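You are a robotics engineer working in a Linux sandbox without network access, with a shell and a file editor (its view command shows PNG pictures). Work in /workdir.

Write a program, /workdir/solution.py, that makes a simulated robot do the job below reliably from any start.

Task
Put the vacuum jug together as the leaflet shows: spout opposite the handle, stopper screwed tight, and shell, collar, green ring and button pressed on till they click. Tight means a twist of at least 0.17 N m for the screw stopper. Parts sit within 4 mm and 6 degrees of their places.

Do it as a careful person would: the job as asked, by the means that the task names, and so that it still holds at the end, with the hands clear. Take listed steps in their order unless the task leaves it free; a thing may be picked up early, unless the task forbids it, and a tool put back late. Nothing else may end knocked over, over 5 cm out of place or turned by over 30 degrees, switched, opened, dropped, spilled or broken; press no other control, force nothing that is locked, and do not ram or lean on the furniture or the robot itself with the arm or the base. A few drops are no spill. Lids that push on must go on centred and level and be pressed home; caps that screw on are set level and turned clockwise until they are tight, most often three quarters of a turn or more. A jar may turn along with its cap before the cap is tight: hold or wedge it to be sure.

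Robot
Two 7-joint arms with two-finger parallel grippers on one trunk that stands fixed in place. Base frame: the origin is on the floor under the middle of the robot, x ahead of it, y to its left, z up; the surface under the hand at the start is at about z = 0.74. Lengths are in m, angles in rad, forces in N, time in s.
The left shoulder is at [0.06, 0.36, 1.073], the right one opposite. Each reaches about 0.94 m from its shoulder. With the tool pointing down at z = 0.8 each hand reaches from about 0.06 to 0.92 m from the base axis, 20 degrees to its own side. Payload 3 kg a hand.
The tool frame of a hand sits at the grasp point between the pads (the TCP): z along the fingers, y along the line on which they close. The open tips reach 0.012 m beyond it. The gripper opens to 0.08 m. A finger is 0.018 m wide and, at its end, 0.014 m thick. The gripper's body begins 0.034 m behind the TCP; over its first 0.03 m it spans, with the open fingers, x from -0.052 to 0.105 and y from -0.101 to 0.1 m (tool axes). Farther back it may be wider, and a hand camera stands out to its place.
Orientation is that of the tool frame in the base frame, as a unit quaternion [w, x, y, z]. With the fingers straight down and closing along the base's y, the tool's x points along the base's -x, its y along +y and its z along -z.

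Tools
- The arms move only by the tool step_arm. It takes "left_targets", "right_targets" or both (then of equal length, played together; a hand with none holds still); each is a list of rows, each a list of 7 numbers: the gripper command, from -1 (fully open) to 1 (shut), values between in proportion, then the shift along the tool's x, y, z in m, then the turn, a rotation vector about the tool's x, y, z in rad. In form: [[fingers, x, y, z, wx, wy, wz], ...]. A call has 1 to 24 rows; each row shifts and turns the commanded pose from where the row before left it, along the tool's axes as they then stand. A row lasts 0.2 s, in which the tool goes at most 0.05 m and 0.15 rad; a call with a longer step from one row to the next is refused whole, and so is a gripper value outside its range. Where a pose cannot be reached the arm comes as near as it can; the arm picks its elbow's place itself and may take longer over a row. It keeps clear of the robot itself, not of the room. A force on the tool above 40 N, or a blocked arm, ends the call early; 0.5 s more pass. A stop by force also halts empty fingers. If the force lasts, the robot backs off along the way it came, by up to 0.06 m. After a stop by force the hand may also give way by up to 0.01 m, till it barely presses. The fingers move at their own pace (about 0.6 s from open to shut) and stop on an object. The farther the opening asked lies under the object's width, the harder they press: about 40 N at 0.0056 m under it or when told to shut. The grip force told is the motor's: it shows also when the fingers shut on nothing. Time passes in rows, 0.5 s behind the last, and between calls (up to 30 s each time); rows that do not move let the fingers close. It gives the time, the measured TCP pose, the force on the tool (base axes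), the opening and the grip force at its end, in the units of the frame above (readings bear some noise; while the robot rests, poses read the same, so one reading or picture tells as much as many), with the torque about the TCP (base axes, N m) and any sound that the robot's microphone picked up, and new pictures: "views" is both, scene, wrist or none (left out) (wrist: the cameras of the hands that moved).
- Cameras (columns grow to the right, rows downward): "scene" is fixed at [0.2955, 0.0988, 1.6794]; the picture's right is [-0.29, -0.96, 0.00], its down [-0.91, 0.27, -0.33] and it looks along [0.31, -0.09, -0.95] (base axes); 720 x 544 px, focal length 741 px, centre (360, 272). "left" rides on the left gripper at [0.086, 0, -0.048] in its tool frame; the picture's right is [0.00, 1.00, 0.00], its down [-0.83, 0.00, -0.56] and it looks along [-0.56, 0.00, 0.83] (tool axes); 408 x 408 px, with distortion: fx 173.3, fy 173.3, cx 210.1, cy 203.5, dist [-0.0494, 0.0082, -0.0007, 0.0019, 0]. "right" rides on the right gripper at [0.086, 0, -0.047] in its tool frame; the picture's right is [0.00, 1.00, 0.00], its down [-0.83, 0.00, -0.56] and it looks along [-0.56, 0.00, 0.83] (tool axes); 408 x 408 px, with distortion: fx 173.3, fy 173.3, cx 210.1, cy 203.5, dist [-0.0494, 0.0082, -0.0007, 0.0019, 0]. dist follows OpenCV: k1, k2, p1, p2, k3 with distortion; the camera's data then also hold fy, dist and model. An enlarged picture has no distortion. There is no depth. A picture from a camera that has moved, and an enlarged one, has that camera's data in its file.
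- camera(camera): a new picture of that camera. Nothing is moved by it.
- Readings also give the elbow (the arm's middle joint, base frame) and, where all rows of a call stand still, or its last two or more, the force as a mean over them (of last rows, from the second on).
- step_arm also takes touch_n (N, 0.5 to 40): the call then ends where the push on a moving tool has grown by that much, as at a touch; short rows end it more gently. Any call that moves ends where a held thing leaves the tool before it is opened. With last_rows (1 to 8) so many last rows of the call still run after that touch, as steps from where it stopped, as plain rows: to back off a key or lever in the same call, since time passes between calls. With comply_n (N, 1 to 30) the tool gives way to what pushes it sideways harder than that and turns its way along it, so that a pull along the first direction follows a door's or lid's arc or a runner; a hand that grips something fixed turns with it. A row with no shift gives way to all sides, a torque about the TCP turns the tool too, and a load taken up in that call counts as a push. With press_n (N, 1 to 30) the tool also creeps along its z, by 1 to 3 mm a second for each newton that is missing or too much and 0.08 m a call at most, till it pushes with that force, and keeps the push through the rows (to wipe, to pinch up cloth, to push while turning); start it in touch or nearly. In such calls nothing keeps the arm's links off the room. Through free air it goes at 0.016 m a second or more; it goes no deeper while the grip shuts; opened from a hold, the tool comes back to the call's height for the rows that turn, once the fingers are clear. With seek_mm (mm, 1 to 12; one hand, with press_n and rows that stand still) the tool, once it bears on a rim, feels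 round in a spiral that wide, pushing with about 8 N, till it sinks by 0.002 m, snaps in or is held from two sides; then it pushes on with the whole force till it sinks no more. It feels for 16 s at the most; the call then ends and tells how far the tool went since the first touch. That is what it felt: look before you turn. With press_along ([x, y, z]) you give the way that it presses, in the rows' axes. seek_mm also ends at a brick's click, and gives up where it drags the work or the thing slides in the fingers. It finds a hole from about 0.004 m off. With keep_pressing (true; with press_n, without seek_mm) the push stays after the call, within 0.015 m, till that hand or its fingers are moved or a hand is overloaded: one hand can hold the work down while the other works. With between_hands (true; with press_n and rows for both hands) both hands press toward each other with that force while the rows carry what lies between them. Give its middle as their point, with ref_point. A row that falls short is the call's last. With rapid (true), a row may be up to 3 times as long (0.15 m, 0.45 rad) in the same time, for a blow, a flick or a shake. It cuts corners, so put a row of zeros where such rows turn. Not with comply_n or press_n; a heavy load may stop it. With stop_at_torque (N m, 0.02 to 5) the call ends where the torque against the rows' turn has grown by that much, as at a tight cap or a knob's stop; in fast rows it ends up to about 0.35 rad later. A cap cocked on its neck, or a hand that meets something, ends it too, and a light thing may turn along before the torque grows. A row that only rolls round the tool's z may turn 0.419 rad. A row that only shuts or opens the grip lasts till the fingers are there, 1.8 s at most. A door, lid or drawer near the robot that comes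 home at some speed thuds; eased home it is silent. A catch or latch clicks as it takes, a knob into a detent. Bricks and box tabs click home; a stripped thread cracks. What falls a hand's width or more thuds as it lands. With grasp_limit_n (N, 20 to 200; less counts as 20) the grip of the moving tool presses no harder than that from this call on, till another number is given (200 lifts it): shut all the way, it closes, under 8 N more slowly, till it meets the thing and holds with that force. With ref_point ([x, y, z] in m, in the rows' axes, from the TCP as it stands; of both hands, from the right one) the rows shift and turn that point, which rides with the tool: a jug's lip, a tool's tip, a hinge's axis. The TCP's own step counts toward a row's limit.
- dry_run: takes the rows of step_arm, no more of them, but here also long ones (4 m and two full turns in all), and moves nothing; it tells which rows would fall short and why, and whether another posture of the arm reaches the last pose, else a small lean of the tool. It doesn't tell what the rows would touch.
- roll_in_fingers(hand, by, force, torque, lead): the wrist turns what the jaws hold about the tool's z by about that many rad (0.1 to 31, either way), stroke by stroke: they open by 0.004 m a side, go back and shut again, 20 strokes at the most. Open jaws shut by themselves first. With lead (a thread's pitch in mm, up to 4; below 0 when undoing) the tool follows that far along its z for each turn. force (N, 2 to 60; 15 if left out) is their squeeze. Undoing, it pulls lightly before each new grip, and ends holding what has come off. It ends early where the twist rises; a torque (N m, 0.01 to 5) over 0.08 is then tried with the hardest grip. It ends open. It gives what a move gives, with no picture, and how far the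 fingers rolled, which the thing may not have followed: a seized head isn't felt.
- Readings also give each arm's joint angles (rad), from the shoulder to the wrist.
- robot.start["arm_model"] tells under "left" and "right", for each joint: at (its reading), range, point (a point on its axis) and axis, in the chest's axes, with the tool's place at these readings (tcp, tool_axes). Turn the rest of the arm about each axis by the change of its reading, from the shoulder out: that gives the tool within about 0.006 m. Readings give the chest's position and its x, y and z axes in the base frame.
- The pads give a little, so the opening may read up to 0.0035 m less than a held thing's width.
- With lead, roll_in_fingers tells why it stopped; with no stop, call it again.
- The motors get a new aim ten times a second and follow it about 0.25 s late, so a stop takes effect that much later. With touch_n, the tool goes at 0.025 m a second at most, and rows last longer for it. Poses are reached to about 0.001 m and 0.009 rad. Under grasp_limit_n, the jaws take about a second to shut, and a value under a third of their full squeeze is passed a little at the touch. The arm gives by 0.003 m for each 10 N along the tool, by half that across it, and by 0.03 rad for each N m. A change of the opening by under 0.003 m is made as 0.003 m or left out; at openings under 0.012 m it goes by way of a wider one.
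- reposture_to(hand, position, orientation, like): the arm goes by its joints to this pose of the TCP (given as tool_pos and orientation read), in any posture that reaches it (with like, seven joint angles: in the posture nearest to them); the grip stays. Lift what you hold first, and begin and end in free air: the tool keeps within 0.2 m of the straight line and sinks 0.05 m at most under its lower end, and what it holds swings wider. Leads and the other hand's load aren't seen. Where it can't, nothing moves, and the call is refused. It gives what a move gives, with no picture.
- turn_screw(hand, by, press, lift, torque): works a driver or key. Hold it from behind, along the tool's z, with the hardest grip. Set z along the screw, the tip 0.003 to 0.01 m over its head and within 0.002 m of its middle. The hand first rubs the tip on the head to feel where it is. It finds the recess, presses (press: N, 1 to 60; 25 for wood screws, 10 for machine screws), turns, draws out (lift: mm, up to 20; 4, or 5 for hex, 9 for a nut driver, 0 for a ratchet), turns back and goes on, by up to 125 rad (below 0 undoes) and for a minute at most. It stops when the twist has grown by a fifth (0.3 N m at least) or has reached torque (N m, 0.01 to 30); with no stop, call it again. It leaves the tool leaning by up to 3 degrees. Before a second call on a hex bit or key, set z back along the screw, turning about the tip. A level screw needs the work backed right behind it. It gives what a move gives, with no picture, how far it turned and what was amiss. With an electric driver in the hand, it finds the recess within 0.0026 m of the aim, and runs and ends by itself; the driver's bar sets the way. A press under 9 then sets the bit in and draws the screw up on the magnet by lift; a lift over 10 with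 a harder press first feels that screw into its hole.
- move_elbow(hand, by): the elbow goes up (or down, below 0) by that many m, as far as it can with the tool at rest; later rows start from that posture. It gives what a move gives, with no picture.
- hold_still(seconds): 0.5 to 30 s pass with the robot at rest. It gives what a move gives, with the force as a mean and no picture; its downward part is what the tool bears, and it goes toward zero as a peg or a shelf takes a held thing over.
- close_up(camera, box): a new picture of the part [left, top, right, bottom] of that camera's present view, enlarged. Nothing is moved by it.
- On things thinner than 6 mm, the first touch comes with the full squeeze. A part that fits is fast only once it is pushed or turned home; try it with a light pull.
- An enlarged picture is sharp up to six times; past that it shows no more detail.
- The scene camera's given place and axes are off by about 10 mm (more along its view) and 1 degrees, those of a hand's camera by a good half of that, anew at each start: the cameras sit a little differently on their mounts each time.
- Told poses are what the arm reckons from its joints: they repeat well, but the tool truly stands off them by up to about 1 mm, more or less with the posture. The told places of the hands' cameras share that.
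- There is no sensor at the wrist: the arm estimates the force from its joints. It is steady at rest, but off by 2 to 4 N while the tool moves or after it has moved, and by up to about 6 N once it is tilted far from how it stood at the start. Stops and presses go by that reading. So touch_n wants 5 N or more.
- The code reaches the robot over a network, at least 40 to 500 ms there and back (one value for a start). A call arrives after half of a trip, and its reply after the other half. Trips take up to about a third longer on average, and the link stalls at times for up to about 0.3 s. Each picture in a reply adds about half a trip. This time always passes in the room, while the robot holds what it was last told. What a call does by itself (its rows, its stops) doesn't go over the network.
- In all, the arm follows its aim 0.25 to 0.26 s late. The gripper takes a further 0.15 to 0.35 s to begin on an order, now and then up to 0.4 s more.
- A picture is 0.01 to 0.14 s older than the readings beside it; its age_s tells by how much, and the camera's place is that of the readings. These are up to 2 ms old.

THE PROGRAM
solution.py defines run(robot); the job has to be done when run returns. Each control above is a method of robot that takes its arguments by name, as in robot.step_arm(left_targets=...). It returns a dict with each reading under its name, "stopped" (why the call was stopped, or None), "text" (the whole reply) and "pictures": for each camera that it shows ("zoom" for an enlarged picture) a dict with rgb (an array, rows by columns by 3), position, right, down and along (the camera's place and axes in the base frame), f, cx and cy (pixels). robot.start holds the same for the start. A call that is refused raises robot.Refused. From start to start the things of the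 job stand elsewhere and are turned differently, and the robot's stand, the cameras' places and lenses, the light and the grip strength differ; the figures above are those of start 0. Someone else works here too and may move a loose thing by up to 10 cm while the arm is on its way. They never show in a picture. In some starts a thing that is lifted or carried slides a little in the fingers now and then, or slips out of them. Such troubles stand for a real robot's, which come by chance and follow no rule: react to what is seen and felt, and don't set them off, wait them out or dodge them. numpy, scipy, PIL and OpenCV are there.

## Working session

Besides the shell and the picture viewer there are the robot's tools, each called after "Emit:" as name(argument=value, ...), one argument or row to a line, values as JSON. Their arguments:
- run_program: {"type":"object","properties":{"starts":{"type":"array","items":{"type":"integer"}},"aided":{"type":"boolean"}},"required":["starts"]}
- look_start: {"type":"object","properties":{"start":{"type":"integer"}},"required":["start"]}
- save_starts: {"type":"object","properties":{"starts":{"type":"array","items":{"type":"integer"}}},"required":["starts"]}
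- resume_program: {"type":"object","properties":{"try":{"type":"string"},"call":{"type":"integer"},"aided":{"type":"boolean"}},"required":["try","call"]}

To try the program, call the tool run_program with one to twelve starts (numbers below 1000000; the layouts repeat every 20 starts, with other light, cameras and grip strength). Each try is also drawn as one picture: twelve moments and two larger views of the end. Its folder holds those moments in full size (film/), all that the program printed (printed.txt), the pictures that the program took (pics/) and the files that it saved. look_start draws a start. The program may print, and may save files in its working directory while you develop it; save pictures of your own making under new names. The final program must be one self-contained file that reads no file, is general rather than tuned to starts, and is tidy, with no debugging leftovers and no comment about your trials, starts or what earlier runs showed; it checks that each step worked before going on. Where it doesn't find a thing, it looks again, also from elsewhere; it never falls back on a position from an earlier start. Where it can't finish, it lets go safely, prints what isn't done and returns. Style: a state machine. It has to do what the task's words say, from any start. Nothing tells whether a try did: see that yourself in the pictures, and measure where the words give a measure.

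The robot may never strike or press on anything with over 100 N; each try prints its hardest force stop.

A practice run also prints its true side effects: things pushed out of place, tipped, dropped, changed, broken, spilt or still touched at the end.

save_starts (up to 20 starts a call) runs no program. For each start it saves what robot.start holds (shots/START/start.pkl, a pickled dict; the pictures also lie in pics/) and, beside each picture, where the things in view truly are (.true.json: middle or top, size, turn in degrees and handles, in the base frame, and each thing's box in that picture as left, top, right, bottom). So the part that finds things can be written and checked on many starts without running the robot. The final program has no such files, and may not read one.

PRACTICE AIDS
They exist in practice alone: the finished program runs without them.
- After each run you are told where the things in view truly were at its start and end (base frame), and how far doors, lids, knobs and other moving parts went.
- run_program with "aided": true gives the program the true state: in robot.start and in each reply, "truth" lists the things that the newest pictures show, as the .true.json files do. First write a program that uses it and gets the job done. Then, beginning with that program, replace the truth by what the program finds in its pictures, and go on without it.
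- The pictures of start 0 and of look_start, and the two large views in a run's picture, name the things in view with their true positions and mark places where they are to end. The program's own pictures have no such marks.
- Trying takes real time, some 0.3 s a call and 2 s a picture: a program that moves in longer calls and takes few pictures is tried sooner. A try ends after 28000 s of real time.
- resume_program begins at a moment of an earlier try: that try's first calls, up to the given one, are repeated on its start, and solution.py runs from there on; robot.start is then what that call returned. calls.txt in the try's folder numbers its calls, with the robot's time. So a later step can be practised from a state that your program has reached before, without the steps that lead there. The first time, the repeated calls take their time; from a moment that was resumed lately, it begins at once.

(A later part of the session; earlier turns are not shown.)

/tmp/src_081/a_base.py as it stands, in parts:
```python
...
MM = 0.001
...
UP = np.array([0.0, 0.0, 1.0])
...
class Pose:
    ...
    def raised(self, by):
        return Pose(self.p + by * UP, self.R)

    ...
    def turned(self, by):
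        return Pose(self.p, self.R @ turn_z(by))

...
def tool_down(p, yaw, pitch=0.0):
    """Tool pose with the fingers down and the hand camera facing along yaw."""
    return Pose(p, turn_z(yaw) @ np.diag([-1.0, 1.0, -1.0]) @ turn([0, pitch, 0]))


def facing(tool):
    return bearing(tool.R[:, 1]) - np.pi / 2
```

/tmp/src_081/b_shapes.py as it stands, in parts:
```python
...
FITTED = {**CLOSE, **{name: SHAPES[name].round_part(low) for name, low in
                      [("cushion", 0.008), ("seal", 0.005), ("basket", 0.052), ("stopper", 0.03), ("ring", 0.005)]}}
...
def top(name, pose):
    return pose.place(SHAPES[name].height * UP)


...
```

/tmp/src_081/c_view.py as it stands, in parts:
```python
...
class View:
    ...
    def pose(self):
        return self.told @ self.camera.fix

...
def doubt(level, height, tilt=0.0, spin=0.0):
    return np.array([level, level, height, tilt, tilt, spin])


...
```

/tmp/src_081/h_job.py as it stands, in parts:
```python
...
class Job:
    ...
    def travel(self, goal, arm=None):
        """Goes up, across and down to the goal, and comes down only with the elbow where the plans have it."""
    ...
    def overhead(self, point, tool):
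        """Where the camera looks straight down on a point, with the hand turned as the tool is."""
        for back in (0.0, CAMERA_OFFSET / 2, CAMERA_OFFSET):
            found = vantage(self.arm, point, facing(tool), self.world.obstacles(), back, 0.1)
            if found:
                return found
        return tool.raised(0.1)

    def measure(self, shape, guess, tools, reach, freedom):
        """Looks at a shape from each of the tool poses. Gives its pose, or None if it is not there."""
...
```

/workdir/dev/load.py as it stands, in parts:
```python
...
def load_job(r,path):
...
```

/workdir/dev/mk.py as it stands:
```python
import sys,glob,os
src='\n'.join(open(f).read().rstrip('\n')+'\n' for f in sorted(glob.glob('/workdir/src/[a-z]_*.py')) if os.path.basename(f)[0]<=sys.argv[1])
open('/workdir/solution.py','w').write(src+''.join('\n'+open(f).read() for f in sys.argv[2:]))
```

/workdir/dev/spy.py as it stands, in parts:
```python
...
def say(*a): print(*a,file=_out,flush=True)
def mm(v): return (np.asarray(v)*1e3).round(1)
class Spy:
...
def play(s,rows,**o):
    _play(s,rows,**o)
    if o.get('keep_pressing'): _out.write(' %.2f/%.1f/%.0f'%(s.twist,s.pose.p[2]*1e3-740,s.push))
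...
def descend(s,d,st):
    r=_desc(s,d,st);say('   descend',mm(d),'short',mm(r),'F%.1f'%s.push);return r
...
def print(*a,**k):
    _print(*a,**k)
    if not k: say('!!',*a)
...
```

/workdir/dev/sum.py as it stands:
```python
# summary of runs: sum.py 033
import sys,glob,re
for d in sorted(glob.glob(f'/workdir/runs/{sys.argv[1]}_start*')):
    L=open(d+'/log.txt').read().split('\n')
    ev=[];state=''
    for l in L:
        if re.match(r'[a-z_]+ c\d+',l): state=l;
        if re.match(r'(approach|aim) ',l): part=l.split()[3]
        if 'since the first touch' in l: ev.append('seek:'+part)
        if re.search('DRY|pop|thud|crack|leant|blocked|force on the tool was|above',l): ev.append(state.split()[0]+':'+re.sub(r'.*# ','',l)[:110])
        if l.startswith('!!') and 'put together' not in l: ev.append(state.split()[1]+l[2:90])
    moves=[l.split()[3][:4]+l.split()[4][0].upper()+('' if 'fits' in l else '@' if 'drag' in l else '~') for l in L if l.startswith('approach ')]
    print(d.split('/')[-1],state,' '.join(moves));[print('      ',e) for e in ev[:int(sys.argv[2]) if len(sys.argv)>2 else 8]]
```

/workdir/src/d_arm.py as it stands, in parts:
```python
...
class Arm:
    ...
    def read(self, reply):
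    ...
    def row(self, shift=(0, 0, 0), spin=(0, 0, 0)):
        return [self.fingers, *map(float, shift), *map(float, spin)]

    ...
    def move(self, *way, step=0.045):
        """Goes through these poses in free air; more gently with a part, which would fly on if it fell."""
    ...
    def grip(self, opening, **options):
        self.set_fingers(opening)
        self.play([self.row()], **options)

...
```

Emit:
run_program(
  starts=[222,236,237,238,239,228],
)

```text
start 222: the program ran to its end; ended at 898 s after 540 calls; force stops 0; side effects: none; picture: runs/082_start222/film.png
truly, at the start (base frame, m): jug foot middle [0.514, 0.07, 0.757], turned -94.0 degrees; liner cushion middle [0.59, 0.192, 0.748], turned -89.0 degrees; mirrored flask liner middle [0.639, 0.284, 0.822], turned 173.0 degrees; neck seal middle [0.649, 0.009, 0.747], turned 31.0 degrees; tea leaf basket middle [0.63, -0.142, 0.781], turned -138.0 degrees; steel jug shell middle [0.335, 0.266, 0.781], turned -28.0 degrees; spout collar middle [0.516, -0.076, 0.763], turned 125.0 degrees; screw stopper middle [0.378, 0.038, 0.762], turned -166.0 degrees; marker ring middle [0.426, -0.2, 0.745], turned 109.0 degrees; pouring button middle [0.603, -0.064, 0.751], turned -112.0 degrees; oval serving board middle [0.618, -0.46, 0.832], turned -90.0 degrees; oval serving board middle [0.676, -0.46, 0.832], turned -90.0 degrees; oval serving board middle [0.734, -0.46, 0.832], turned -90.0 degrees; jug leaflet middle [0.826, -0.054, 0.873], turned -96.0 degrees; oval serving board middle [0.792, -0.46, 0.832], turned -90.0 degrees; board holder middle [0.704, -0.46, 0.777], turned -90.0 degrees
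truly, at the end (base frame, m): jug foot middle [0.518, 0.071, 0.757], turned -117.0 degrees; liner cushion middle [0.518, 0.071, 0.753], turned 129.0 degrees; mirrored flask liner middle [0.518, 0.071, 0.843], turned 111.0 degrees; neck seal middle [0.519, 0.071, 0.926], turned -29.0 degrees; tea leaf basket middle [0.518, 0.071, 0.924], turned -140.0 degrees; steel jug shell middle [0.536, 0.088, 0.84], turned -137.0 degrees; spout collar middle [0.51, 0.064, 0.934], turned -137.0 degrees; screw stopper middle [0.518, 0.071, 0.96], turned 132.0 degrees; marker ring middle [0.518, 0.071, 0.98], turned 130.0 degrees; pouring button middle [0.518, 0.071, 0.984], turned -64.0 degrees; oval serving board middle [0.618, -0.46, 0.832], turned -90.0 degrees
insert: the cushion has left the fingers
The jug is put together.
calls 540 MB 315

start 236: the program ran to its end; ended at 932 s after 601 calls; force stops 0; side effects: none; picture: runs/082_start236/film.png
truly, at the start (base frame, m): jug foot middle [0.557, 0.07, 0.757], turned -167.0 degrees; liner cushion middle [0.33, 0.073, 0.748], turned -135.0 degrees; mirrored flask liner middle [0.607, 0.232, 0.822], turned 16.0 degrees; neck seal middle [0.434, 0.086, 0.747], turned 150.0 degrees; tea leaf basket middle [0.395, -0.234, 0.781], turned 26.0 degrees; steel jug shell middle [0.44, 0.312, 0.781], turned -83.0 degrees; spout collar middle [0.617, -0.23, 0.763], turned -152.0 degrees; screw stopper middle [0.596, -0.076, 0.762], turned 88.0 degrees; marker ring middle [0.484, -0.053, 0.745], turned 30.0 degrees; pouring button middle [0.469, -0.129, 0.751], turned 23.0 degrees; oval serving board middle [0.618, -0.46, 0.832], turned -90.0 degrees; oval serving board middle [0.676, -0.46, 0.832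], turned -90.0 degrees; oval serving board middle [0.734, -0.46, 0.832], turned -90.0 degrees; oval serving board middle [0.792, -0.46, 0.832], turned -90.0 degrees; board holder middle [0.704, -0.46, 0.777], turned -90.0 degrees; jug leaflet middle [0.836, -0.021, 0.873], turned -102.0 degrees
truly, at the end (base frame, m): jug foot middle [0.557, 0.069, 0.757], turned 150.0 degrees; steel jug shell middle [0.58, 0.078, 0.84], turned -159.0 degrees; spout collar middle [0.548, 0.065, 0.934], turned -159.0 degrees; screw stopper middle [0.557, 0.069, 0.96], turned 25.0 degrees; marker ring middle [0.557, 0.069, 0.98], turned 32.0 degrees; pouring button middle [0.557, 0.069, 0.984], turned 106.0 degrees; oval serving board middle [0.618, -0.46, 0.832], turned -90.0 degrees
aim: the button has left the fingers
The jug is put together.
calls 601 MB 312

start 237: the program ran to its end; ended at 865 s after 552 calls; force stops 0; side effects: none; picture: runs/082_start237/film.png
truly, at the start (base frame, m): jug foot middle [0.667, 0.153, 0.757], turned -67.0 degrees; liner cushion middle [0.552, 0.068, 0.748], turned -24.0 degrees; mirrored flask liner middle [0.673, 0.306, 0.822], turned -51.0 degrees; neck seal middle [0.657, -0.129, 0.747], turned -110.0 degrees; tea leaf basket middle [0.45, -0.174, 0.781], turned -83.0 degrees; steel jug shell middle [0.495, 0.261, 0.781], turned 170.0 degrees; spout collar middle [0.558, -0.064, 0.763], turned 61.0 degrees; screw stopper middle [0.409, 0.003, 0.762], turned 4.0 degrees; marker ring middle [0.558, -0.242, 0.745], turned 44.0 degrees; pouring button middle [0.378, 0.134, 0.751], turned -122.0 degrees; oval serving board middle [0.668, -0.41, 0.832], turned -90.0 degrees; oval serving board middle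 [0.726, -0.41, 0.832], turned -90.0 degrees; oval serving board middle [0.784, -0.41, 0.832], turned -90.0 degrees; board holder middle [0.754, -0.41, 0.777], turned -90.0 degrees; jug leaflet middle [0.888, 0.031, 0.873], turned -100.0 degrees; oval serving board middle [0.842, -0.41, 0.832], turned -90.0 degrees
truly, at the end (base frame, m): jug foot middle [0.669, 0.152, 0.757], turned -89.0 degrees; steel jug shell middle [0.657, 0.174, 0.84], turned -62.0 degrees; spout collar middle [0.674, 0.144, 0.934], turned -61.0 degrees; screw stopper middle [0.669, 0.152, 0.96], turned 2.0 degrees; marker ring middle [0.669, 0.152, 0.98], turned 44.0 degrees; pouring button middle [0.669, 0.152, 0.984], turned -102.0 degrees
insert: the shell does not go in
pick: the fingers have missed the button
The jug is put together.
calls 552 MB 317

start 238: the program ran to its end; ended at 812 s after 544 calls; force stops 0; side effects: none; picture: runs/082_start238/film.png
truly, at the start (base frame, m): jug foot middle [0.46, -0.024, 0.757], turned 168.0 degrees; liner cushion middle [0.428, -0.173, 0.748], turned 87.0 degrees; mirrored flask liner middle [0.499, 0.178, 0.822], turned -17.0 degrees; neck seal middle [0.555, -0.284, 0.747], turned 174.0 degrees; tea leaf basket middle [0.361, -0.205, 0.781], turned 11.0 degrees; steel jug shell middle [0.355, 0.203, 0.781], turned 174.0 degrees; spout collar middle [0.535, -0.162, 0.763], turned 125.0 degrees; screw stopper middle [0.299, 0.056, 0.762], turned 26.0 degrees; marker ring middle [0.331, -0.285, 0.745], turned -70.0 degrees; pouring button middle [0.252, -0.238, 0.751], turned -41.0 degrees; oval serving board middle [0.568, -0.56, 0.832], turned -90.0 degrees; oval serving board middle [0.626,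 -0.56, 0.832], turned -90.0 degrees; oval serving board middle [0.684, -0.56, 0.832], turned -90.0 degrees; oval serving board middle [0.742, -0.56, 0.832], turned -90.0 degrees; board holder middle [0.654, -0.56, 0.777], turned -90.0 degrees; jug leaflet middle [0.821, -0.071, 0.873], turned -82.0 degrees
truly, at the end (base frame, m): jug foot middle [0.46, -0.024, 0.757], turned 146.0 degrees; liner cushion middle [0.46, -0.025, 0.753], turned 125.0 degrees; mirrored flask liner middle [0.46, -0.025, 0.843], turned -57.0 degrees; neck seal middle [0.46, -0.025, 0.926], turned 130.0 degrees; tea leaf basket middle [0.46, -0.025, 0.924], turned 10.0 degrees; steel jug shell middle [0.477, -0.007, 0.84], turned -134.0 degrees; spout collar middle [0.453, -0.032, 0.934], turned -134.0 degrees; screw stopper middle [0.46, -0.024, 0.96], turned 4.0 degrees; marker ring middle [0.46, -0.024, 0.98], turned -50.0 degrees; pouring button middle [0.46, -0.024, 0.984], turned -141.0 degrees; oval serving board middle [0.568, -0.56, 0.832], turned -90.0 degrees; oval serving board middle [0.626, -0.56, 0.832], turned -90.0 degrees; oval serving board middle [0.684, -0.56, 0.832], turned -90.0 degrees
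approach: the liner is no longer where it was
The jug is put together.
calls 544 MB 312

start 239: the program ran to its end; ended at 756 s after 474 calls; force stops 0; side effects: none; picture: runs/082_start239/film.png
truly, at the start (base frame, m): jug foot middle [0.325, 0.012, 0.757], turned 157.0 degrees; liner cushion middle [0.462, -0.075, 0.748], turned -171.0 degrees; mirrored flask liner middle [0.466, 0.038, 0.822], turned 16.0 degrees; neck seal middle [0.595, -0.008, 0.747], turned -109.0 degrees; tea leaf basket middle [0.498, -0.255, 0.781], turned 157.0 degrees; steel jug shell middle [0.39, 0.21, 0.781], turned 171.0 degrees; spout collar middle [0.383, -0.203, 0.763], turned -103.0 degrees; screw stopper middle [0.494, -0.163, 0.762], turned 72.0 degrees; marker ring middle [0.359, -0.11, 0.745], turned 95.0 degrees; pouring button middle [0.416, -0.289, 0.751], turned -30.0 degrees; oval serving board middle [0.568, -0.51, 0.832], turned -90.0 degrees; jug leaflet middle [0.751, -0.017, 0.873], turned -93.0 degrees; oval serving board middle [0.626, -0.51, 0.832], turned -90.0 degrees; oval serving board middle [0.684, -0.51, 0.832], turned -90.0 degrees; board holder middle [0.654, -0.51, 0.777], turned -90.0 degrees; oval serving board middle [0.742, -0.51, 0.832], turned -90.0 degrees
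truly, at the end (base frame, m): jug foot middle [0.325, 0.012, 0.757], turned 133.0 degrees; liner cushion middle [0.325, 0.012, 0.753], turned 65.0 degrees; mirrored flask liner middle [0.325, 0.012, 0.843], turned -9.0 degrees; neck seal middle [0.325, 0.013, 0.926], turned -72.0 degrees; tea leaf basket middle [0.325, 0.012, 0.924], turned -147.0 degrees; steel jug shell middle [0.325, 0.036, 0.84], turned -92.0 degrees; spout collar middle [0.324, 0.002, 0.934], turned -91.0 degrees; screw stopper middle [0.325, 0.012, 0.96], turned 89.0 degrees; marker ring middle [0.325, 0.012, 0.98], turned 76.0 degrees; pouring button middle [0.324, 0.012, 0.985], turned 10.0 degrees; oval serving board middle [0.568, -0.51, 0.832], turned -90.0 degrees; oval serving board middle [0.626, -0.51, 0.832], turned -90.0 degrees; oval serving board middle [0.684, -0.51, 0.832], turned -90.0 degrees
The jug is put together.
calls 474 MB 317

start 228: the program ran to its end; ended at 861 s after 549 calls; force stops 0; side effects: none; picture: runs/082_start228/film.png
truly, at the start (base frame, m): jug foot middle [0.579, 0.049, 0.757], turned 173.0 degrees; liner cushion middle [0.498, -0.193, 0.748], turned 66.0 degrees; mirrored flask liner middle [0.654, 0.285, 0.822], turned 95.0 degrees; neck seal middle [0.531, -0.068, 0.747], turned 39.0 degrees; tea leaf basket middle [0.376, -0.241, 0.781], turned -76.0 degrees; steel jug shell middle [0.387, 0.301, 0.781], turned -81.0 degrees; spout collar middle [0.395, -0.062, 0.763], turned -29.0 degrees; screw stopper middle [0.569, 0.183, 0.762], turned -82.0 degrees; marker ring middle [0.649, -0.131, 0.745], turned -4.0 degrees; pouring button middle [0.309, -0.067, 0.751], turned 24.0 degrees; oval serving board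 middle [0.618, -0.46, 0.832], turned -90.0 degrees; oval serving board middle [0.676, -0.46, 0.832], turned -90.0 degrees; oval serving board middle [0.734, -0.46, 0.832], turned -90.0 degrees; board holder middle [0.704, -0.46, 0.777], turned -90.0 degrees; oval serving board middle [0.792, -0.46, 0.832], turned -90.0 degrees; jug leaflet middle [0.842, -0.066, 0.873], turned -85.0 degrees
truly, at the end (base frame, m): jug foot middle [0.58, 0.051, 0.757], turned 132.0 degrees; liner cushion middle [0.581, 0.05, 0.753], turned 25.0 degrees; mirrored flask liner middle [0.581, 0.05, 0.843], turned 34.0 degrees; neck seal middle [0.582, 0.05, 0.926], turned -1.0 degrees; tea leaf basket middle [0.581, 0.05, 0.924], turned -91.0 degrees; steel jug shell middle [0.564, 0.07, 0.84], turned -50.0 degrees; spout collar middle [0.587, 0.043, 0.934], turned -49.0 degrees; screw stopper middle [0.58, 0.051, 0.96], turned -103.0 degrees; marker ring middle [0.58, 0.051, 0.98], turned 16.0 degrees; pouring button middle [0.58, 0.051, 0.984], turned 4.0 degrees; oval serving board middle [0.618, -0.46, 0.832], turned -90.0 degrees
approach: the liner is no longer where it was
The jug is put together.
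calls 549 MB 317
```

```bash
cd /workdir; python3 dev/sum.py 082 12; grep -n -B22 -A25 "does not go in" runs/082_start237/log.txt | cut -c1-220
```

```text
082_start222 finish c538 t891 sealL~ buttL~ cushL lineL shelL~ shelL sealL collR baskR stopL ringR buttR
       c138 insert: the cushion has left the fingers
082_start228 finish c548 t856 shelL@ cushR lineL lineL shelL~ shelL sealR collR baskR stopL ringR buttR
       c128 approach: the liner is no longer where it was
       seek:basket
082_start236 finish c600 t927 collR@ cushL lineL shelR~ shelL sealL collR baskR stopR ringR buttR buttR~ buttR
       aim:501 ['heard: thud', 'stopped in row 14 (right hand): the held thing left the tool'] z295.2 F0.6 w0.0
       c500 aim: the button has left the fingers
082_start237 finish c550 t860 cushL lineL shelL~ shelL sealL collL baskL stopL ringL buttL buttL
       seek:shell
       c171 insert: the shell does not go in
       seek:basket
       c474 pick: the fingers have missed the button
082_start238 finish c542 t806 baskR~ buttL~ cushR lineL lineL shelL~ shelL sealR collR baskR stopL ringL buttL
       c155 approach: the liner is no longer where it was
082_start239 finish c473 t751 cushR lineL shelL~ shelL sealR collR baskR stopR ringR buttR
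       press:463 ['heard: pop'] z258.5 F1.9 w34.7
62-   hold [-0.   0.  -0.1] [-0.5 -3.7  0. ] w51.4 q 0.91 0.93 0.92 v51
63-carry c158 t276
64-aim c159 t276 shell left fits gap 30 lean 0.00
65-   measure liner [ 0.1 -0.3 -0.4] z20.6 tilt 0.000 q 0.90 0.89 v52
66-sleeve c163 t289
67-   hold [0.  0.1 0. ] [0.6 0.  0. ] w51.4 q 0.91 0.88 0.88 v54
68-   descend 130.0 short -0.6 F-3.5
69-   hold [ 0. -0. -0.] [-0.4  1.1 -0. ] w51.4 q 0.92 0.75 0.75 v56
70-insert c171 t300
71-   hold [-0. -0. -0.] [ 0.1 -0.2  0. ] w51.4 q 0.91 0.95 0.95 v58
72-   hold [-0. -0. -0.] [-0.1 -0.1  0. ] w51.4 q 0.90 0.96 0.96 v60
73-   hold [ 0. -0. -0.] [0. 0. 0.] w51.4 q 0.91 0.95 0.95 v62
74-   hold [-0.  0.  0.] [ 0.1 -0.   0. ] w51.4 q 0.88 0.97 0.97 v64
75-   hold [-0. -0.  0.] [-0.2 -0.1  0. ] w51.4 q 0.90 0.95 0.95 v66
76-   hold [ 0.  0. -0.] [0.2 0.  0. ] w51.4 q 0.90 0.96 0.96 v68
77-   lined [-0.3  0.8 -0. ] [ 3.8 -4.6]
78-      # 190 touch z201.3 F-0.9 w51.4
79-      # 191 touch z201.2 F-1.7 w51.4
80-   descend 21.7 short 17.8 F-1.7
81-      # 192 ['the left tool went since the first touch: [0.0019, 0.0, -0.0006]'] z200.3 F6.0 w51.4
82-      # 194 touch z200.6 F0.4 w51.4
83-   descend 16.9 short 17.2 F0.4
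84:!! insert: the shell does not go in
85-recover c194 t339
86-carry c196 t344
87-aim c197 t344 shell left fits gap 30 lean 0.00
88-   measure liner [ 2.3 -0.5 -0.6] z20.4 tilt 0.000 q 0.88 0.88 v69
89-sleeve c199 t346
90-   hold [0.1 0.6 0.4] [ 6.2 24.1 -0.1] w51.4 q 0.43 0.60 0.79 v71
91-   descend 130.0 short -0.3 F-1.1
92-   hold [ 0.  -0.6 -0.8] [-3.7  0.9  0.1] w51.2 q 0.82 0.74 0.75 v73
93-insert c207 t358
94-   hold [-0. -0.  0.] [-0.1 -0.5  0. ] w51.2 q 0.91 0.95 0.95 v75
95-   hold [ 0. -0.  0.] [ 0.1  0.1 -0. ] w51.4 q 0.88 0.94 0.94 v77
96-   hold [-0. -0. -0.] [-0.1 -0.1  0. ] w51.4 q 0.89 0.96 0.96 v79
97-   hold [ 0. -0. -0.] [ 0.2  0.1 -0. ] w51.4 q 0.89 0.96 0.96 v81
98-   lined [-0.6  0.7 -0.3] [ 5.3 -5.8]
99-      # 220 touch z200.1 F-2.5 w51.4
100-   descend 21.0 short 2.2 F5.2
101-press c222 t375
102-      # 230 ['heard: snap'] z183.4 F23.8 w51.4
103-   push 9 dz -1.4 1 F9.6
104-   letgo calls 2 w59.4 of 52.0
105-inspect c233 t387
106-   measure shell [-2.4  1.5 -3.1] z15.9 tilt 0.006 q 0.77 0.77 0.71 0.70 0.88 v83
107-   yaw shell -38.9 d6.1 q 0.86 v84
108-choose c238 t391
109-approach c238 t391 seal left fits gap 21 lean 0.00
```

```bash
cd /workdir && grep -n -B12 -A30 "has left" runs/082_start222/log.txt | cut -c1-220
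```

```text
34-examine c111 t231
35-   stance button tilt 0.00 q 0.92 [383.4 -86.4 750.8] yaw -0 v35
36-choose c120 t251
37-approach c120 t251 cushion left fits gap 10 lean 0.00
38-   measure cushion [0.5 0.9 0.4] z0.4 tilt 0.000 q 0.96 0.97 0.65 0.97 0.83 v37
39-   descend 35.3 short -0.0 F2.3
40-   hold [-0.  0.  0.] [ 0. -0. -0.] w40.7 q 0.42 v38
41-carry c131 t273
42-aim c132 t273 cushion left fits gap 20 lean 0.00
43-   measure foot [-0.2  0.1  0.1] z0.1 tilt 0.000 q 0.85 0.86 0.72 0.85 0.62 v40
44-insert c138 t285
45-      # 139 ['stopped in row 4 (left hand): the held thing left the tool'] z33.1 F3.4 w18.7
46:!! insert: the cushion has left the fingers
47-recover c139 t287
48-inspect c142 t292
49-   measure cushion [ 2.9  1.4 -2.7] z5.3 tilt 0.005 q 0.88 0.88 0.87 0.88 0.88 v42
50-choose c146 t297
51-approach c146 t297 liner left fits gap 30 lean 0.00
52-   measure liner [-1.  -0.1 -0.1] z-0.1 tilt 0.000 q 0.87 0.87 0.88 0.87 0.90 v44
53-   descend 34.5 short 0.2 F1.9
54-   hold [-0.  -0.4 -0. ] [-0. -0.  0.] w42.8 q 0.84 v45
55-carry c156 t311
56-aim c157 t311 liner left fits gap 30 lean 0.00
57-   measure foot [ 3.3  1.4 -0.5] z-0.5 tilt 0.000 q 0.79 0.79 0.78 0.79 0.78 v47
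58-insert c161 t320
59-   hold [ 0.  0. -0.] [-0.  0. -0.] w42.8 q 0.85 v48
60-   lined [-0.1 -0.2  0. ] [0.7 1.2]
61-   descend 18.4 short 2.0 F9.2
62-release c165 t327
63-   letgo calls 2 w50.8 of 44.0
64-inspect c167 t331
65-   measure liner [ 0.6 -0.2 -3.2] z20.8 tilt 0.001 q 0.85 0.85 0.73 0.86 0.81 v50
66-choose c171 t335
67-approach c171 t335 shell left aside[0.36 0.23] gap 23 lean 1.02
68-   measure shell [ 0.   1.4 -0. ] z52.5 tilt 1.571 q 0.55 0.56 0.54 0.56 0.53 v52
69-   descend 35.1 short 0.4 F2.6
70-   hold [ 0.6 -0.3  1.1] [   5.  -595.1   -2.4] w50.8 q 0.65 v53
71-carry c182 t353
72-set_aside c183 t353 shell left aside[0.36 0.23] gap 30 lean 0.42
73-   hold [-3.1  0.   2.1] [-3.  24.4 -7.1] w50.8 q 0.59 v54
74-   hold [ 0.1  0.  -0.1] [-0.3  0.1 -1.8] w50.8 q 0.61 v55
75-      # 190 touch z170.8 F1.3 w50.8
76-      # 191 touch z171.1 F-0.7 w50.8
```

```bash
cd /workdir && tail -32 runs/082_start239/log.txt | cut -c1-220; grep -l "heard: pop\|, pop" runs/*/log.txt; cat runs/082_start239/printed.txt | tail -5; ls runs/082_start239
```

```text
   letgo calls 2 w53.8 of 47.0
inspect c428 t687
   measure ring [-0.1  0.3 -2.5] z234.5 tilt 0.001 q 0.92 0.92 0.93 0.92 0.95 v125
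choose c432 t691
approach c432 t691 button right fits gap 30 lean 0.00
   measure button [1.  0.9 0.2] z0.2 tilt 0.000 q 0.95 0.95 0.60 0.95 0.76 v127
   descend 35.3 short -0.8 F1.9
   hold [ 0.  -0.5  0. ] [ 2.  -3.6  0. ] w26.6 q 0.68 v128
carry c443 t706
aim c444 t706 button right fits gap 30 lean 0.01
   measure ring [-0.3  0.2  0.6] z234.6 tilt 0.000 q 0.95 0.95 0.87 0.95 0.92 v130
insert c449 t718
   hold [0. 0. 0.] [-0.8  3.  -0. ] w26.6 q 0.67 v131
   hold [ 0.  0. -0.] [ 0.1 -1.2 -0. ] w26.6 q 0.66 v132
   hold [ 0.  -0.   0.1] [0.2 3.4 0. ] w26.6 q 0.69 v133
   lined [-0.2 -0.2  0. ] [1.7 6.6]
      # 456 touch z258.4 F2.6 w26.6
   descend 12.3 short 1.7 F6.8
press c457 t728
      # 461 ['heard: snap'] z257.8 F16.3 w26.6
   push 5 dz -0.4 1 F11.6
      # 463 ['heard: pop'] z258.5 F1.9 w34.7
   letgo calls 2 w34.7 of 28.0
      # 466 touch z268.7 F2.7 w0.0
      # 467 ['heard: snap', "stopped in row 4 (right hand): the force on the tool changed by as much as was asked; the commanded pose now lies on the row's line, as far along as the tool got"] z268.7 F3.9 w0.0
   descend 60.0 short 30.1 F3.9
   push 1 dz 0.1 1 F3.3
inspect c469 t747
   measure button [-0.2 -0.3 -1.5] z234.5 tilt 0.008 q 0.86 0.86 0.88 0.86 0.96 v135
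choose c473 t751
finish c473 t751
!! The jug is put together.
runs/027_start41/log.txt
runs/028_start42/log.txt
runs/033_start67/log.txt
runs/046_start91/log.txt
runs/078_start169/log.txt
runs/082_start239/log.txt
The jug is put together.
calls 474 MB 317
calls.txt
film
film.png
joints.pkl
log.txt
pics
printed.txt
solution.py
state_062.pkl
state_075.pkl
state_100.pkl
state_113.pkl
state_133.pkl
state_151.pkl
state_163.pkl
state_196.pkl
state_208.pkl
state_225.pkl
state_238.pkl
state_267.pkl
state_279.pkl
state_298.pkl
state_310.pkl
state_390.pkl
state_403.pkl
state_432.pkl
state_444.pkl
state_473.pkl
views.pkl
```

View /workdir/runs/082_start239/film.png

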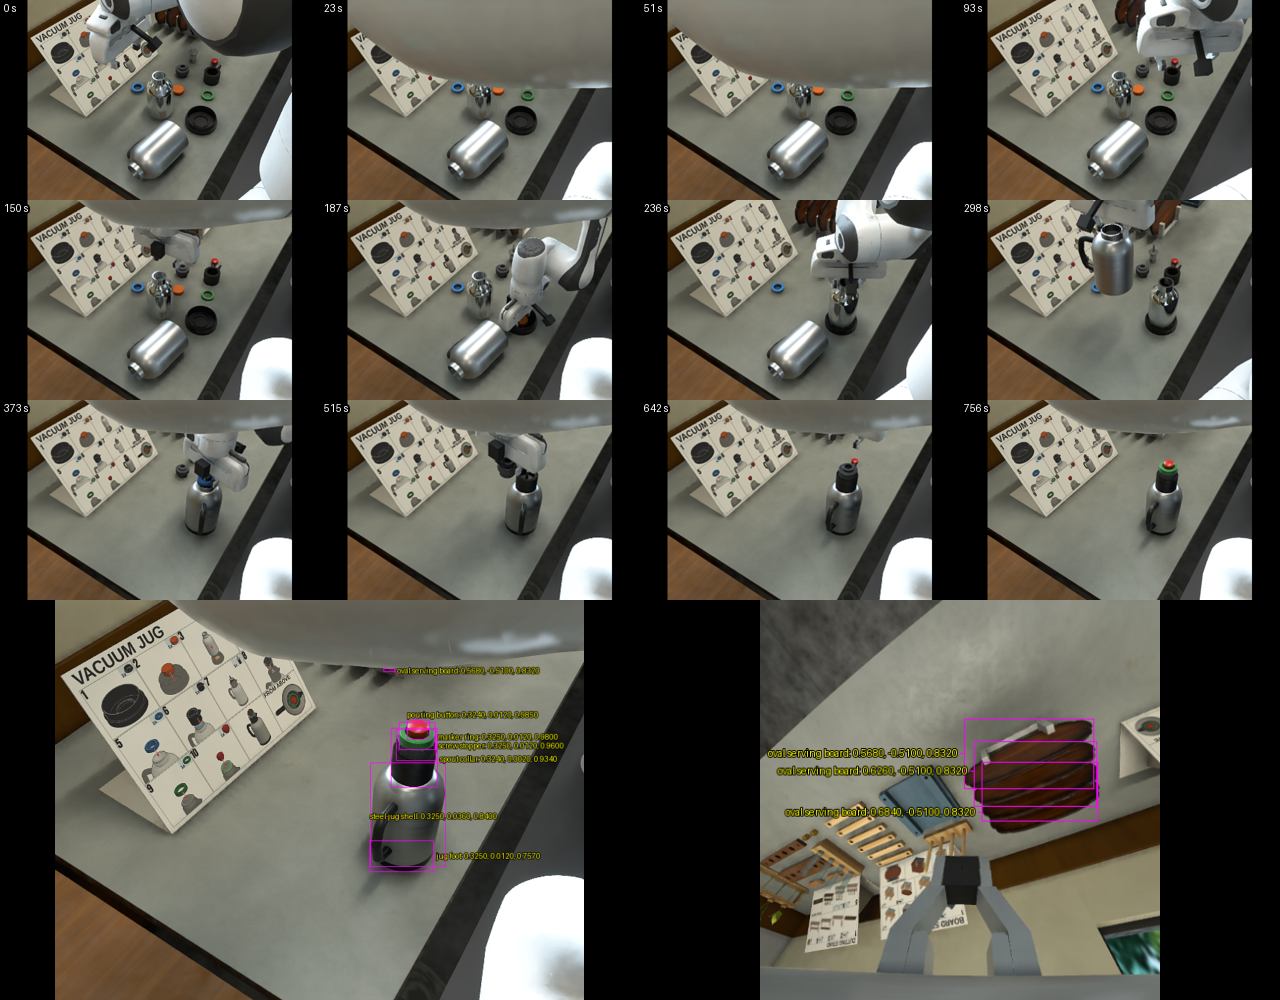

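```bash
cd /workdir && for d in runs/07[6-9]_* runs/08*_*; do [ -f $d/log.txt ] || continue; a=$(grep "measure button" $d/log.txt | tail -1 | grep -o "z[0-9.]* tilt [0-9.]*"); b=$(grep "measure ring" $d/log.txt | tail -1 | grep -o "z[0-9.]* tilt [0-9.]*"); c=$(grep "heard: snap" $d/log.txt | grep -o "z[0-9.]* F[-0-9.]*" | tr '\n' ' '); echo "$(basename $d) btn $a ring $b | $c"; done; for r in 027_start41 028_start42 033_start67 046_start91 078_start169; do echo $r; grep -B3 -A6 "heard: pop" runs/$r/log.txt | cut -c1-150 | head -14; done
```

```text
076_start157 btn z233.4 tilt 0.002 ring z234.5 tilt 0.000 | z246.9 F19.4 z258.2 F12.2 
077_start166 btn z232.6 tilt 0.005 ring z233.7 tilt 0.000 | z183.4 F20.7 z205.8 F23.4 z248.4 F17.4 z257.4 F10.3 
077_start167 btn  ring z0.5 tilt 0.000 | 
078_start169 btn z234.3 tilt 0.002 ring z236.7 tilt 0.000 | z183.4 F22.0 z206.2 F17.8 z248.7 F18.7 z259.4 F0.7 
078_start173 btn z233.6 tilt 0.006 ring z234.9 tilt 0.000 | z184.1 F21.6 z206.0 F20.7 z248.6 F17.6 z267.9 F10.3 
079_start169 btn z233.0 tilt 0.002 ring z234.0 tilt 0.000 | z257.6 F17.4 z257.9 F10.0 
080_start208 btn z233.4 tilt 0.011 ring z234.5 tilt 0.000 | z182.7 F20.0 z205.8 F20.5 z248.6 F14.3 z257.1 F9.7 
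080_start209 btn z233.3 tilt 0.005 ring z234.4 tilt 0.000 | z183.5 F21.8 z205.8 F19.7 z248.1 F18.6 z258.1 F12.1 
080_start210 btn z233.4 tilt 0.007 ring z234.5 tilt 0.000 | z183.4 F22.4 z206.0 F22.8 z248.3 F19.2 z258.0 F10.8 
080_start211 btn z234.6 tilt 0.010 ring z234.7 tilt 0.000 | z183.3 F21.7 z206.0 F19.3 z248.2 F19.9 z258.1 F-0.3 
080_start212 btn z234.2 tilt 0.006 ring z234.0 tilt 0.000 | z182.6 F20.2 z205.4 F17.4 z247.7 F14.9 z258.5 F2.5 
080_start213 btn z232.8 tilt 0.007 ring z233.7 tilt 0.000 | z182.4 F21.6 z206.2 F19.0 z247.6 F18.2 z257.1 F10.4 
080_start214 btn z233.8 tilt 0.004 ring z234.8 tilt 0.000 | z182.8 F21.6 z206.3 F21.6 z248.1 F17.5 z258.2 F7.1 
080_start215 btn z233.1 tilt 0.002 ring z234.2 tilt 0.000 | z183.6 F17.9 z206.3 F20.0 z248.6 F17.4 z258.1 F9.5 
081_start220 btn z234.0 tilt 0.009 ring z234.6 tilt 0.000 | z183.3 F24.6 z205.8 F19.2 z248.3 F16.4 z257.9 F9.0 
081_start221 btn z234.8 tilt 0.038 ring z234.8 tilt 0.000 | z183.1 F19.8 z205.9 F21.8 z248.2 F18.8 z258.6 F0.3 
081_start222 btn z0.7 tilt 0.000 ring  | 
081_start223 btn z233.1 tilt 0.006 ring z234.4 tilt 0.000 | z184.9 F19.7 z207.1 F20.2 z248.6 F18.1 z257.9 F9.8 
081_start224 btn z233.3 tilt 0.006 ring z234.3 tilt 0.000 | z183.6 F20.1 z206.3 F19.2 z248.4 F19.1 z258.0 F12.2 
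081_start225 btn z233.3 tilt 0.003 ring z234.7 tilt 0.000 | z183.9 F20.9 z206.0 F20.7 z248.2 F19.6 z257.7 F9.9 
081_start226 btn z232.5 tilt 0.006 ring z234.1 tilt 0.000 | z183.2 F22.6 z205.5 F20.6 z247.8 F17.4 z257.5 F9.1 
081_start227 btn z233.2 tilt 0.003 ring z233.8 tilt 0.000 | z182.3 F22.5 z206.6 F17.8 z248.9 F18.9 z257.8 F13.9 
082_start222 btn z233.5 tilt 0.009 ring z234.1 tilt 0.000 | z183.3 F22.6 z205.8 F19.7 z247.4 F17.8 z260.0 F8.4 
082_start228 btn z233.5 tilt 0.004 ring z234.5 tilt 0.000 | z183.4 F22.0 z206.2 F21.9 z248.3 F18.4 z257.3 F11.0 
082_start236 btn z233.6 tilt 0.007 ring z234.7 tilt 0.000 | z184.0 F23.9 z205.9 F19.6 z247.5 F21.1 z257.8 F11.3 
082_start237 btn z233.2 tilt 0.015 ring z234.3 tilt 0.000 | z183.4 F23.8 z206.4 F19.7 z247.6 F15.3 z258.3 F8.4 
082_start238 btn z233.3 tilt 0.007 ring z234.2 tilt 0.000 | z183.4 F19.9 z206.3 F18.1 z248.2 F17.8 z257.2 F10.2 
082_start239 btn z234.5 tilt 0.008 ring z234.6 tilt 0.000 | z183.6 F20.3 z207.0 F19.0 z248.6 F16.1 z257.8 F16.3 z268.7 F3.9 
027_start41
      # 442 ['stopped in row 3 (left hand): the torque grew by the amount asked'] z233.1 F1.2 w50.8
      # 443 ['stopped in row 3 (left hand): the torque grew by the amount asked'] z233.1 F2.4 w50.8
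      # 444 ['stopped in row 2 (left hand): the torque grew by the amount asked'] z233.0 F2.1 w50.8
      # 451 ['heard: pop', 'stopped in row 5 (left hand): the torque grew by the amount asked'] z237.5 F2.3 w39.7
      # 452 ['stopped in row 5 (left hand): the held thing left the tool'] z236.9 F7.7 w0.0
release c459 t876
inspect c461 t879
   measure stopper None q 0.88 0.88 0.40 0.54 0.29 v142
!! inspect: the stopper is not to be seen in the jug
recover c465 t884
028_start42
      # 317 touch z240.4 F-1.0 w50.6
   descend 28.4 short 4.4 F-1.0
screw c317 t616
      # 318 ['heard: pop'] z240.2 F14.2 w50.6
 -0.01/240.2/14 0.00/239.9/14 -0.05/239.5/11 -0.10/239.5/13 -0.01/239.3/12 -0.08/239.1/14 -0.10/238.9/14 -0.02/238.7/12 -0.02/238.5/14   regrip w51.1
 -0.09/231.1/14 -0.03/230.9/13 -0.06/230.7/12 0.00/230.3/13 -0.06/230.1/13 0.04/230.1/14 0.08/230.0/14 0.00/229.9/15 0.17/229.9/16 -0.03/229.9/16 -0.0
 -0.15/229.8/13 -0.21/229.6/12 0.08/229.4/13   regrip w51.1
 -0.07/231.0/15 -0.07/230.8/14 -0.08/230.7/14 -0.05/230.3/15 -0.06/230.1/14 0.04/230.0/12 -0.04/229.7/14 0.04/229.7/14 0.04/229.5/15   regrip w51.3
 -0.06/230.3/13 -0.01/230.4/11 -0.05/230.2/15 0.06/230.0/12 0.17/229.5/15   regrip w50.8
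 0.01/230.4/14 -0.02/230.3/13 -0.03/230.0/17 -0.04/229.9/10 -0.09/229.5/14   regrip w50.4
033_start67
 -0.01/240.5/9 -0.02/240.3/7 -0.12/240.1/8 -0.01/240.0/10 0.03/239.8/11 0.02/239.6/10 -0.11/239.5/10   regrip w51.0 [-0.4  0.3  0.3]
 0.09/235.2/9 0.00/235.1/10 0.04/235.0/10 -0.16/234.7/12 -0.10/234.4/11 0.00/234.2/12 -0.07/234.1/10 -0.03/233.9/12 0.04/233.8/10 -0.16/233.6/10 -0.06
 -0.12/235.4/9 -0.12/235.1/12 0.07/234.9/10 0.10/234.7/10 0.08/234.5/8 -0.08/234.2/11 0.04/234.0/9 0.03/233.8/10 -0.03/233.6/9 0.06/233.4/10 0.02/233.
 -0.10/234.8/12 0.35/234.7/9      # 360 ['heard: pop'] z234.3 F10.1 w50.8
 0.15/234.5/10   regrip w50.4 [-0.4 -0.   0.1]
   push 11 dz -1.1 1 F2.0
 0.02/233.9/10 0.03/233.7/9 0.23/233.7/10 0.08/233.6/13 0.05/233.6/10 0.11/233.6/10 0.14/233.6/9 0.18/233.6/9 0.16/233.6/8 0.27/233.8/9 0.20/233.7/9 0
inspect c395 t594
   measure stopper [-0.8 -0.9 -2.7] z198.3 tilt 0.002 q 0.82 0.81 0.84 0.81 0.90 v115
   yaw shell -59.8 d70.8 q 0.97 0.97 v118
046_start91
   descend 11.8 short 1.8 F0.5
press c484 t949
      # 488 ['heard: snap'] z257.3 F11.5 w26.6
      # 489 ['heard: pop'] z257.6 F2.4 w26.5
   push 5 dz -0.3 True F2.4
release c489 t955
      # 490 ['heard: snap'] z257.1 F0.8 w34.5
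inspect c491 t958
   measure button [ 0.2  0.4 -2.2] z233.8 tilt 0.009 q 0.91 0.91 0.91 0.91 0.94 v145
choose c495 t963
078_start169
   measure ring [ 0.1 -0.1  0.3] z234.3 tilt 0.000 q 0.94 0.94 0.82 0.95 0.88 v172
   descend 35.5 short 0.2 F1.7
haul c618 t989
      # 620 ['heard: pop'] z251.8 F14.1 w45.6
      # 621 ['heard: pop', "stopped in row 3 (left hand): the force on the tool changed by as much as was asked; the commanded pose now lies on the ro
   descend 15.0 short 15.4 F0.9
   letgo calls 2 w58.6 of 51.2
survey c623 t999
locate c644 t1029
    foot[660 315] cush[660 315] line[660 315] shel[660 315] seal[660 315] coll[660 315] bask[660 315] stop[660 315] ring[660 315] butt[ 381 -100]
choose c644 t1029
```

```bash
cd /workdir && cat dev/load.py dev/x40.py; tail -22 runs/081_start221/log.txt | cut -c1-200; tail -16 runs/080_start211/log.txt | cut -c1-200
```

```text
# ---------------------------------------------------------------- dev loader
def load_job(r,path):
    d=pickle.load(open(path,'rb'));P=lambda x:Pose(*x)
    st=r.start
    if not st.get('pictures') or set(st['pictures'])<{'left','right'} or 'left' not in st['pictures'] or 'right' not in st['pictures']:
        pics={k:r.camera(camera=k)['pictures'][k] for k in('left','right')}
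        o=r.hold_still(seconds=.5);o['pictures']=pics;r.start=o
    j=Job(r);w=j.world
    w.parts={k:P(p) for k,p in d['parts'].items()};w.fitted=d['fitted'];w.fixtures=d['fixtures']
    w.table=TableMap.__new__(TableMap);w.table.__dict__.update(d['table']);w.table.cells=cells(TableMap.AREA,TableMap.CELL)
    for a,(fix,mount,f,bias,part,hold) in zip(j.arms,d['arms']):
        a.camera.fix,a.camera.mount,a.camera.calibrated,a.fingers,a.bias,a.part,a.hold=P(fix),P(mount),True,f,bias,part,P(hold);a.read(r.start);a.width=STEPS[part].width if part else 0.
    j.arm=j.arms[d['arm']];m=d['move']
    j.move=m and Move({True:FIT,False:ASIDE}.get(m[4],m[4]),m[0],j.arms[m[1]],P(m[2]),m[3] and P(m[3]),m[5]);j.unchecked=d['unchecked']
    for k,v in d.get('extra',{}).items(): setattr(j,k,v)
    for a,h in zip(j.arms,d.get('heard',[])): a.heard=h
    return j

def run(robot):
    r=Spy(robot)
    j=load_job(r,'/workdir/runs/078_start169/state_644.pkl')
    j.troubles=1
    def first():
        del j.survey
        return j.choose
    j.survey=first
    try: j.run()
    finally: pickle.dump(_joints,open('joints.pkl','wb'));pickle.dump(_views,open('views.pkl','wb'))
choose c516 t810
approach c516 t810 button right fits gap 13 lean 0.00
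   measure button [-0.2 -0.1  0.1] z0.1 tilt 0.000 q 0.98 0.98 0.71 0.98 0.84 v145
   descend 35.2 short -0.4 F1.0
   hold [ 0.  -0.1 -0.2] [ 0.6 -4.6 -0. ] w26.5 q 0.59 v146
carry c526 t826
aim c527 t826 button right fits gap 30 lean 0.01
   measure ring [0.3 0.3 0.8] z234.8 tilt 0.000 q 0.91 0.91 0.71 0.91 0.92 v148
insert c531 t834
   hold [ 0.  -0.   0.1] [1.1 4.8 0. ] w26.5 q 0.62 v149
   hold [0.  0.  0.1] [-0.1  2.5 -0. ] w26.5 q 0.60 v150
   lined [ 0.1  0.  -0.1] [3.2 5. ]
   descend 12.4 short 1.5 F12.2
press c537 t842
   push 13 dz -0.8 0 F19.6
      # 551 ['heard: snap'] z258.6 F0.3 w35.5
   letgo calls 2 w35.5 of 28.0
inspect c552 t859
   measure button [-0.1  0.3 -1.2] z234.8 tilt 0.038 q 0.85 0.86 0.62 0.51 0.96 v152
choose c556 t863
finish c556 t863
!! The jug is put together.
   hold [0.  0.  0.1] [ 1.1  3.2 -0. ] w26.9 q 0.64 v130
   hold [ 0.  0. -0.] [-0.5  0.4 -0. ] w26.9 q 0.63 v131
   hold [ 0.  0. -0.] [ 0.3 -0.8  0. ] w26.9 q 0.64 v132
   hold [0. 0. 0.] [-0.1  0.1 -0. ] w26.9 q 0.66 v133
   lined [-0.1 -0.4  0. ] [3.3 3.5]
      # 477 touch z258.2 F2.0 w26.9
   descend 11.9 short 1.5 F5.3
press c478 t774
   push 14 dz -0.8 0 F16.8
      # 493 ['heard: snap'] z258.1 F-0.3 w34.7
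   letgo calls 2 w34.7 of 28.0
inspect c494 t792
   measure button [-0.  -0.2 -1.4] z234.6 tilt 0.010 q 0.82 0.81 0.76 0.81 0.80 v135
choose c498 t796
finish c498 t796
!! The jug is put together.
```

```bash
cd /workdir && ls runs/081_start221/state_55*; cat > dev/x41.py <<'EOF'

def run(robot):
    r=Spy(robot)
    j=load_job(r,'/workdir/runs/081_start221/state_556.pkl')
    w=j.world;arm=j.arm
    def look():
        seat=w.parts['button'];tool=tool_down(top('button',seat)+.03*UP,facing(arm.pose))
        for t in (tool,tool.turned(1.0)):
            s=j.measure(FITTED['button'],seat.raised(MM),[t.raised(.01),j.overhead(top('button',seat),t)],[.004,.004,.007],doubt(MM,MM,.03))
        return tool
    tool=look()
    j.travel(tool)
    arm.grip(0.0);arm.descend(0.06,1.5*MM)
    for i in range(7):
        arm.play([arm.row(1.3*MM*arm.press_way)]);say('push',mm(arm.pose.p[2]-.74),arm.push)
        if arm.push>18: break
    arm.move(arm.pose.raised(.04),step=.02)
    arm.grip(.035)
    look()
    print(open('log.txt').read(),end='')
EOF
python3 dev/mk.py h dev/spy.py dev/load.py dev/x41.py
```

```text
runs/081_start221/state_556.pkl
```

Emit:
resume_program(
  try="081_start221",
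  call=556,
)

```text
start 221: the program ran to its end; ended at 906 s after 33 calls; force stops 0; side effects: none; picture: runs/083_start221/film.png
truly, at the start (base frame, m): jug foot middle [0.324, -0.055, 0.757], turned 61.0 degrees; liner cushion middle [0.53, 0.083, 0.748], turned 151.0 degrees; mirrored flask liner middle [0.599, 0.24, 0.822], turned -15.0 degrees; neck seal middle [0.575, -0.079, 0.747], turned 168.0 degrees; tea leaf basket middle [0.416, -0.197, 0.781], turned 159.0 degrees; steel jug shell middle [0.371, 0.163, 0.781], turned 72.0 degrees; spout collar middle [0.472, -0.087, 0.763], turned -145.0 degrees; screw stopper middle [0.304, -0.266, 0.762], turned 76.0 degrees; marker ring middle [0.452, 0.013, 0.745], turned 79.0 degrees; pouring button middle [0.569, -0.283, 0.751], turned 155.0 degrees; oval serving board middle [0.626, -0.51, 0.832], turned -90.0 degrees; oval serving board middle [0.568, -0.51, 0.832], turned -90.0 degrees; oval serving board middle [0.684, -0.51, 0.832], turned -90.0 degrees; oval serving board middle [0.742, -0.51, 0.832], turned -90.0 degrees; board holder middle [0.654, -0.51, 0.777], turned -90.0 degrees; jug leaflet middle [0.794, -0.012, 0.873], turned -89.0 degrees
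truly, at the end (base frame, m): jug foot middle [0.325, -0.054, 0.757], turned 41.0 degrees; steel jug shell middle [0.319, -0.03, 0.84], turned -75.0 degrees; spout collar middle [0.328, -0.063, 0.934], turned -74.0 degrees; screw stopper middle [0.325, -0.054, 0.96], turned 55.0 degrees; marker ring middle [0.325, -0.054, 0.98], turned -160.0 degrees; pouring button middle [0.325, -0.054, 0.985], turned -65.0 degrees; jug leaflet middle [0.794, -0.012, 0.873], turned -89.0 degrees
   measure button [0.3 0.1 0.6] z234.6 tilt 0.017 q 0.83 0.84 0.70 0.70 0.96 v1
   measure button [0.5 0.3 0.8] z234.8 tilt 0.008 q 0.80 0.80 0.59 0.80 0.96 v3
      # 15 touch z268.2 F3.3 w0.0
      # 16 touch z268.2 F2.4 w0.0
   descend 60.0 short 44.0 F2.4
push 268.2 3.8
push 268.1 8.0
push 268.1 10.3
push 268.1 12.4
push 267.8 13.7
push 267.7 18.7
   measure button [-0.3 -0.1  0.8] z234.8 tilt 0.033 q 0.84 0.83 0.60 0.50 0.96 v5
   measure button [0.1 0.2 0.9] z234.9 tilt 0.019 q 0.79 0.79 0.69 0.66 0.95 v7
```

```bash
cd /workdir && python3 dev/mk.py h && wc -l solution.py && awk 'length>120' solution.py | wc -l && grep -n -i -E "open\(|pickle|truth|trial|debug|start [0-9]|earlier run|sleep" solution.py; grep -n "print(" solution.py; tail -5 solution.py; python3 -c "
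import importlib.util,sys
s=importlib.util.spec_from_file_location('s','/workdir/solution.py');m=importlib.util.module_from_spec(s);s.loader.exec_module(m);print('ok')"; rm -rf __pycache__
```

```text
2159 solution.py
0
1459:                print(f"{state.__name__}: {trouble}")
1465:            print(f"Not done: the {name} is not fitted.")
1467:            print(f"Not sure: {reason}.")
1469:            print("The jug is put together.")
            self.park(arm)


def run(robot):
    Job(robot).run()
ok
```

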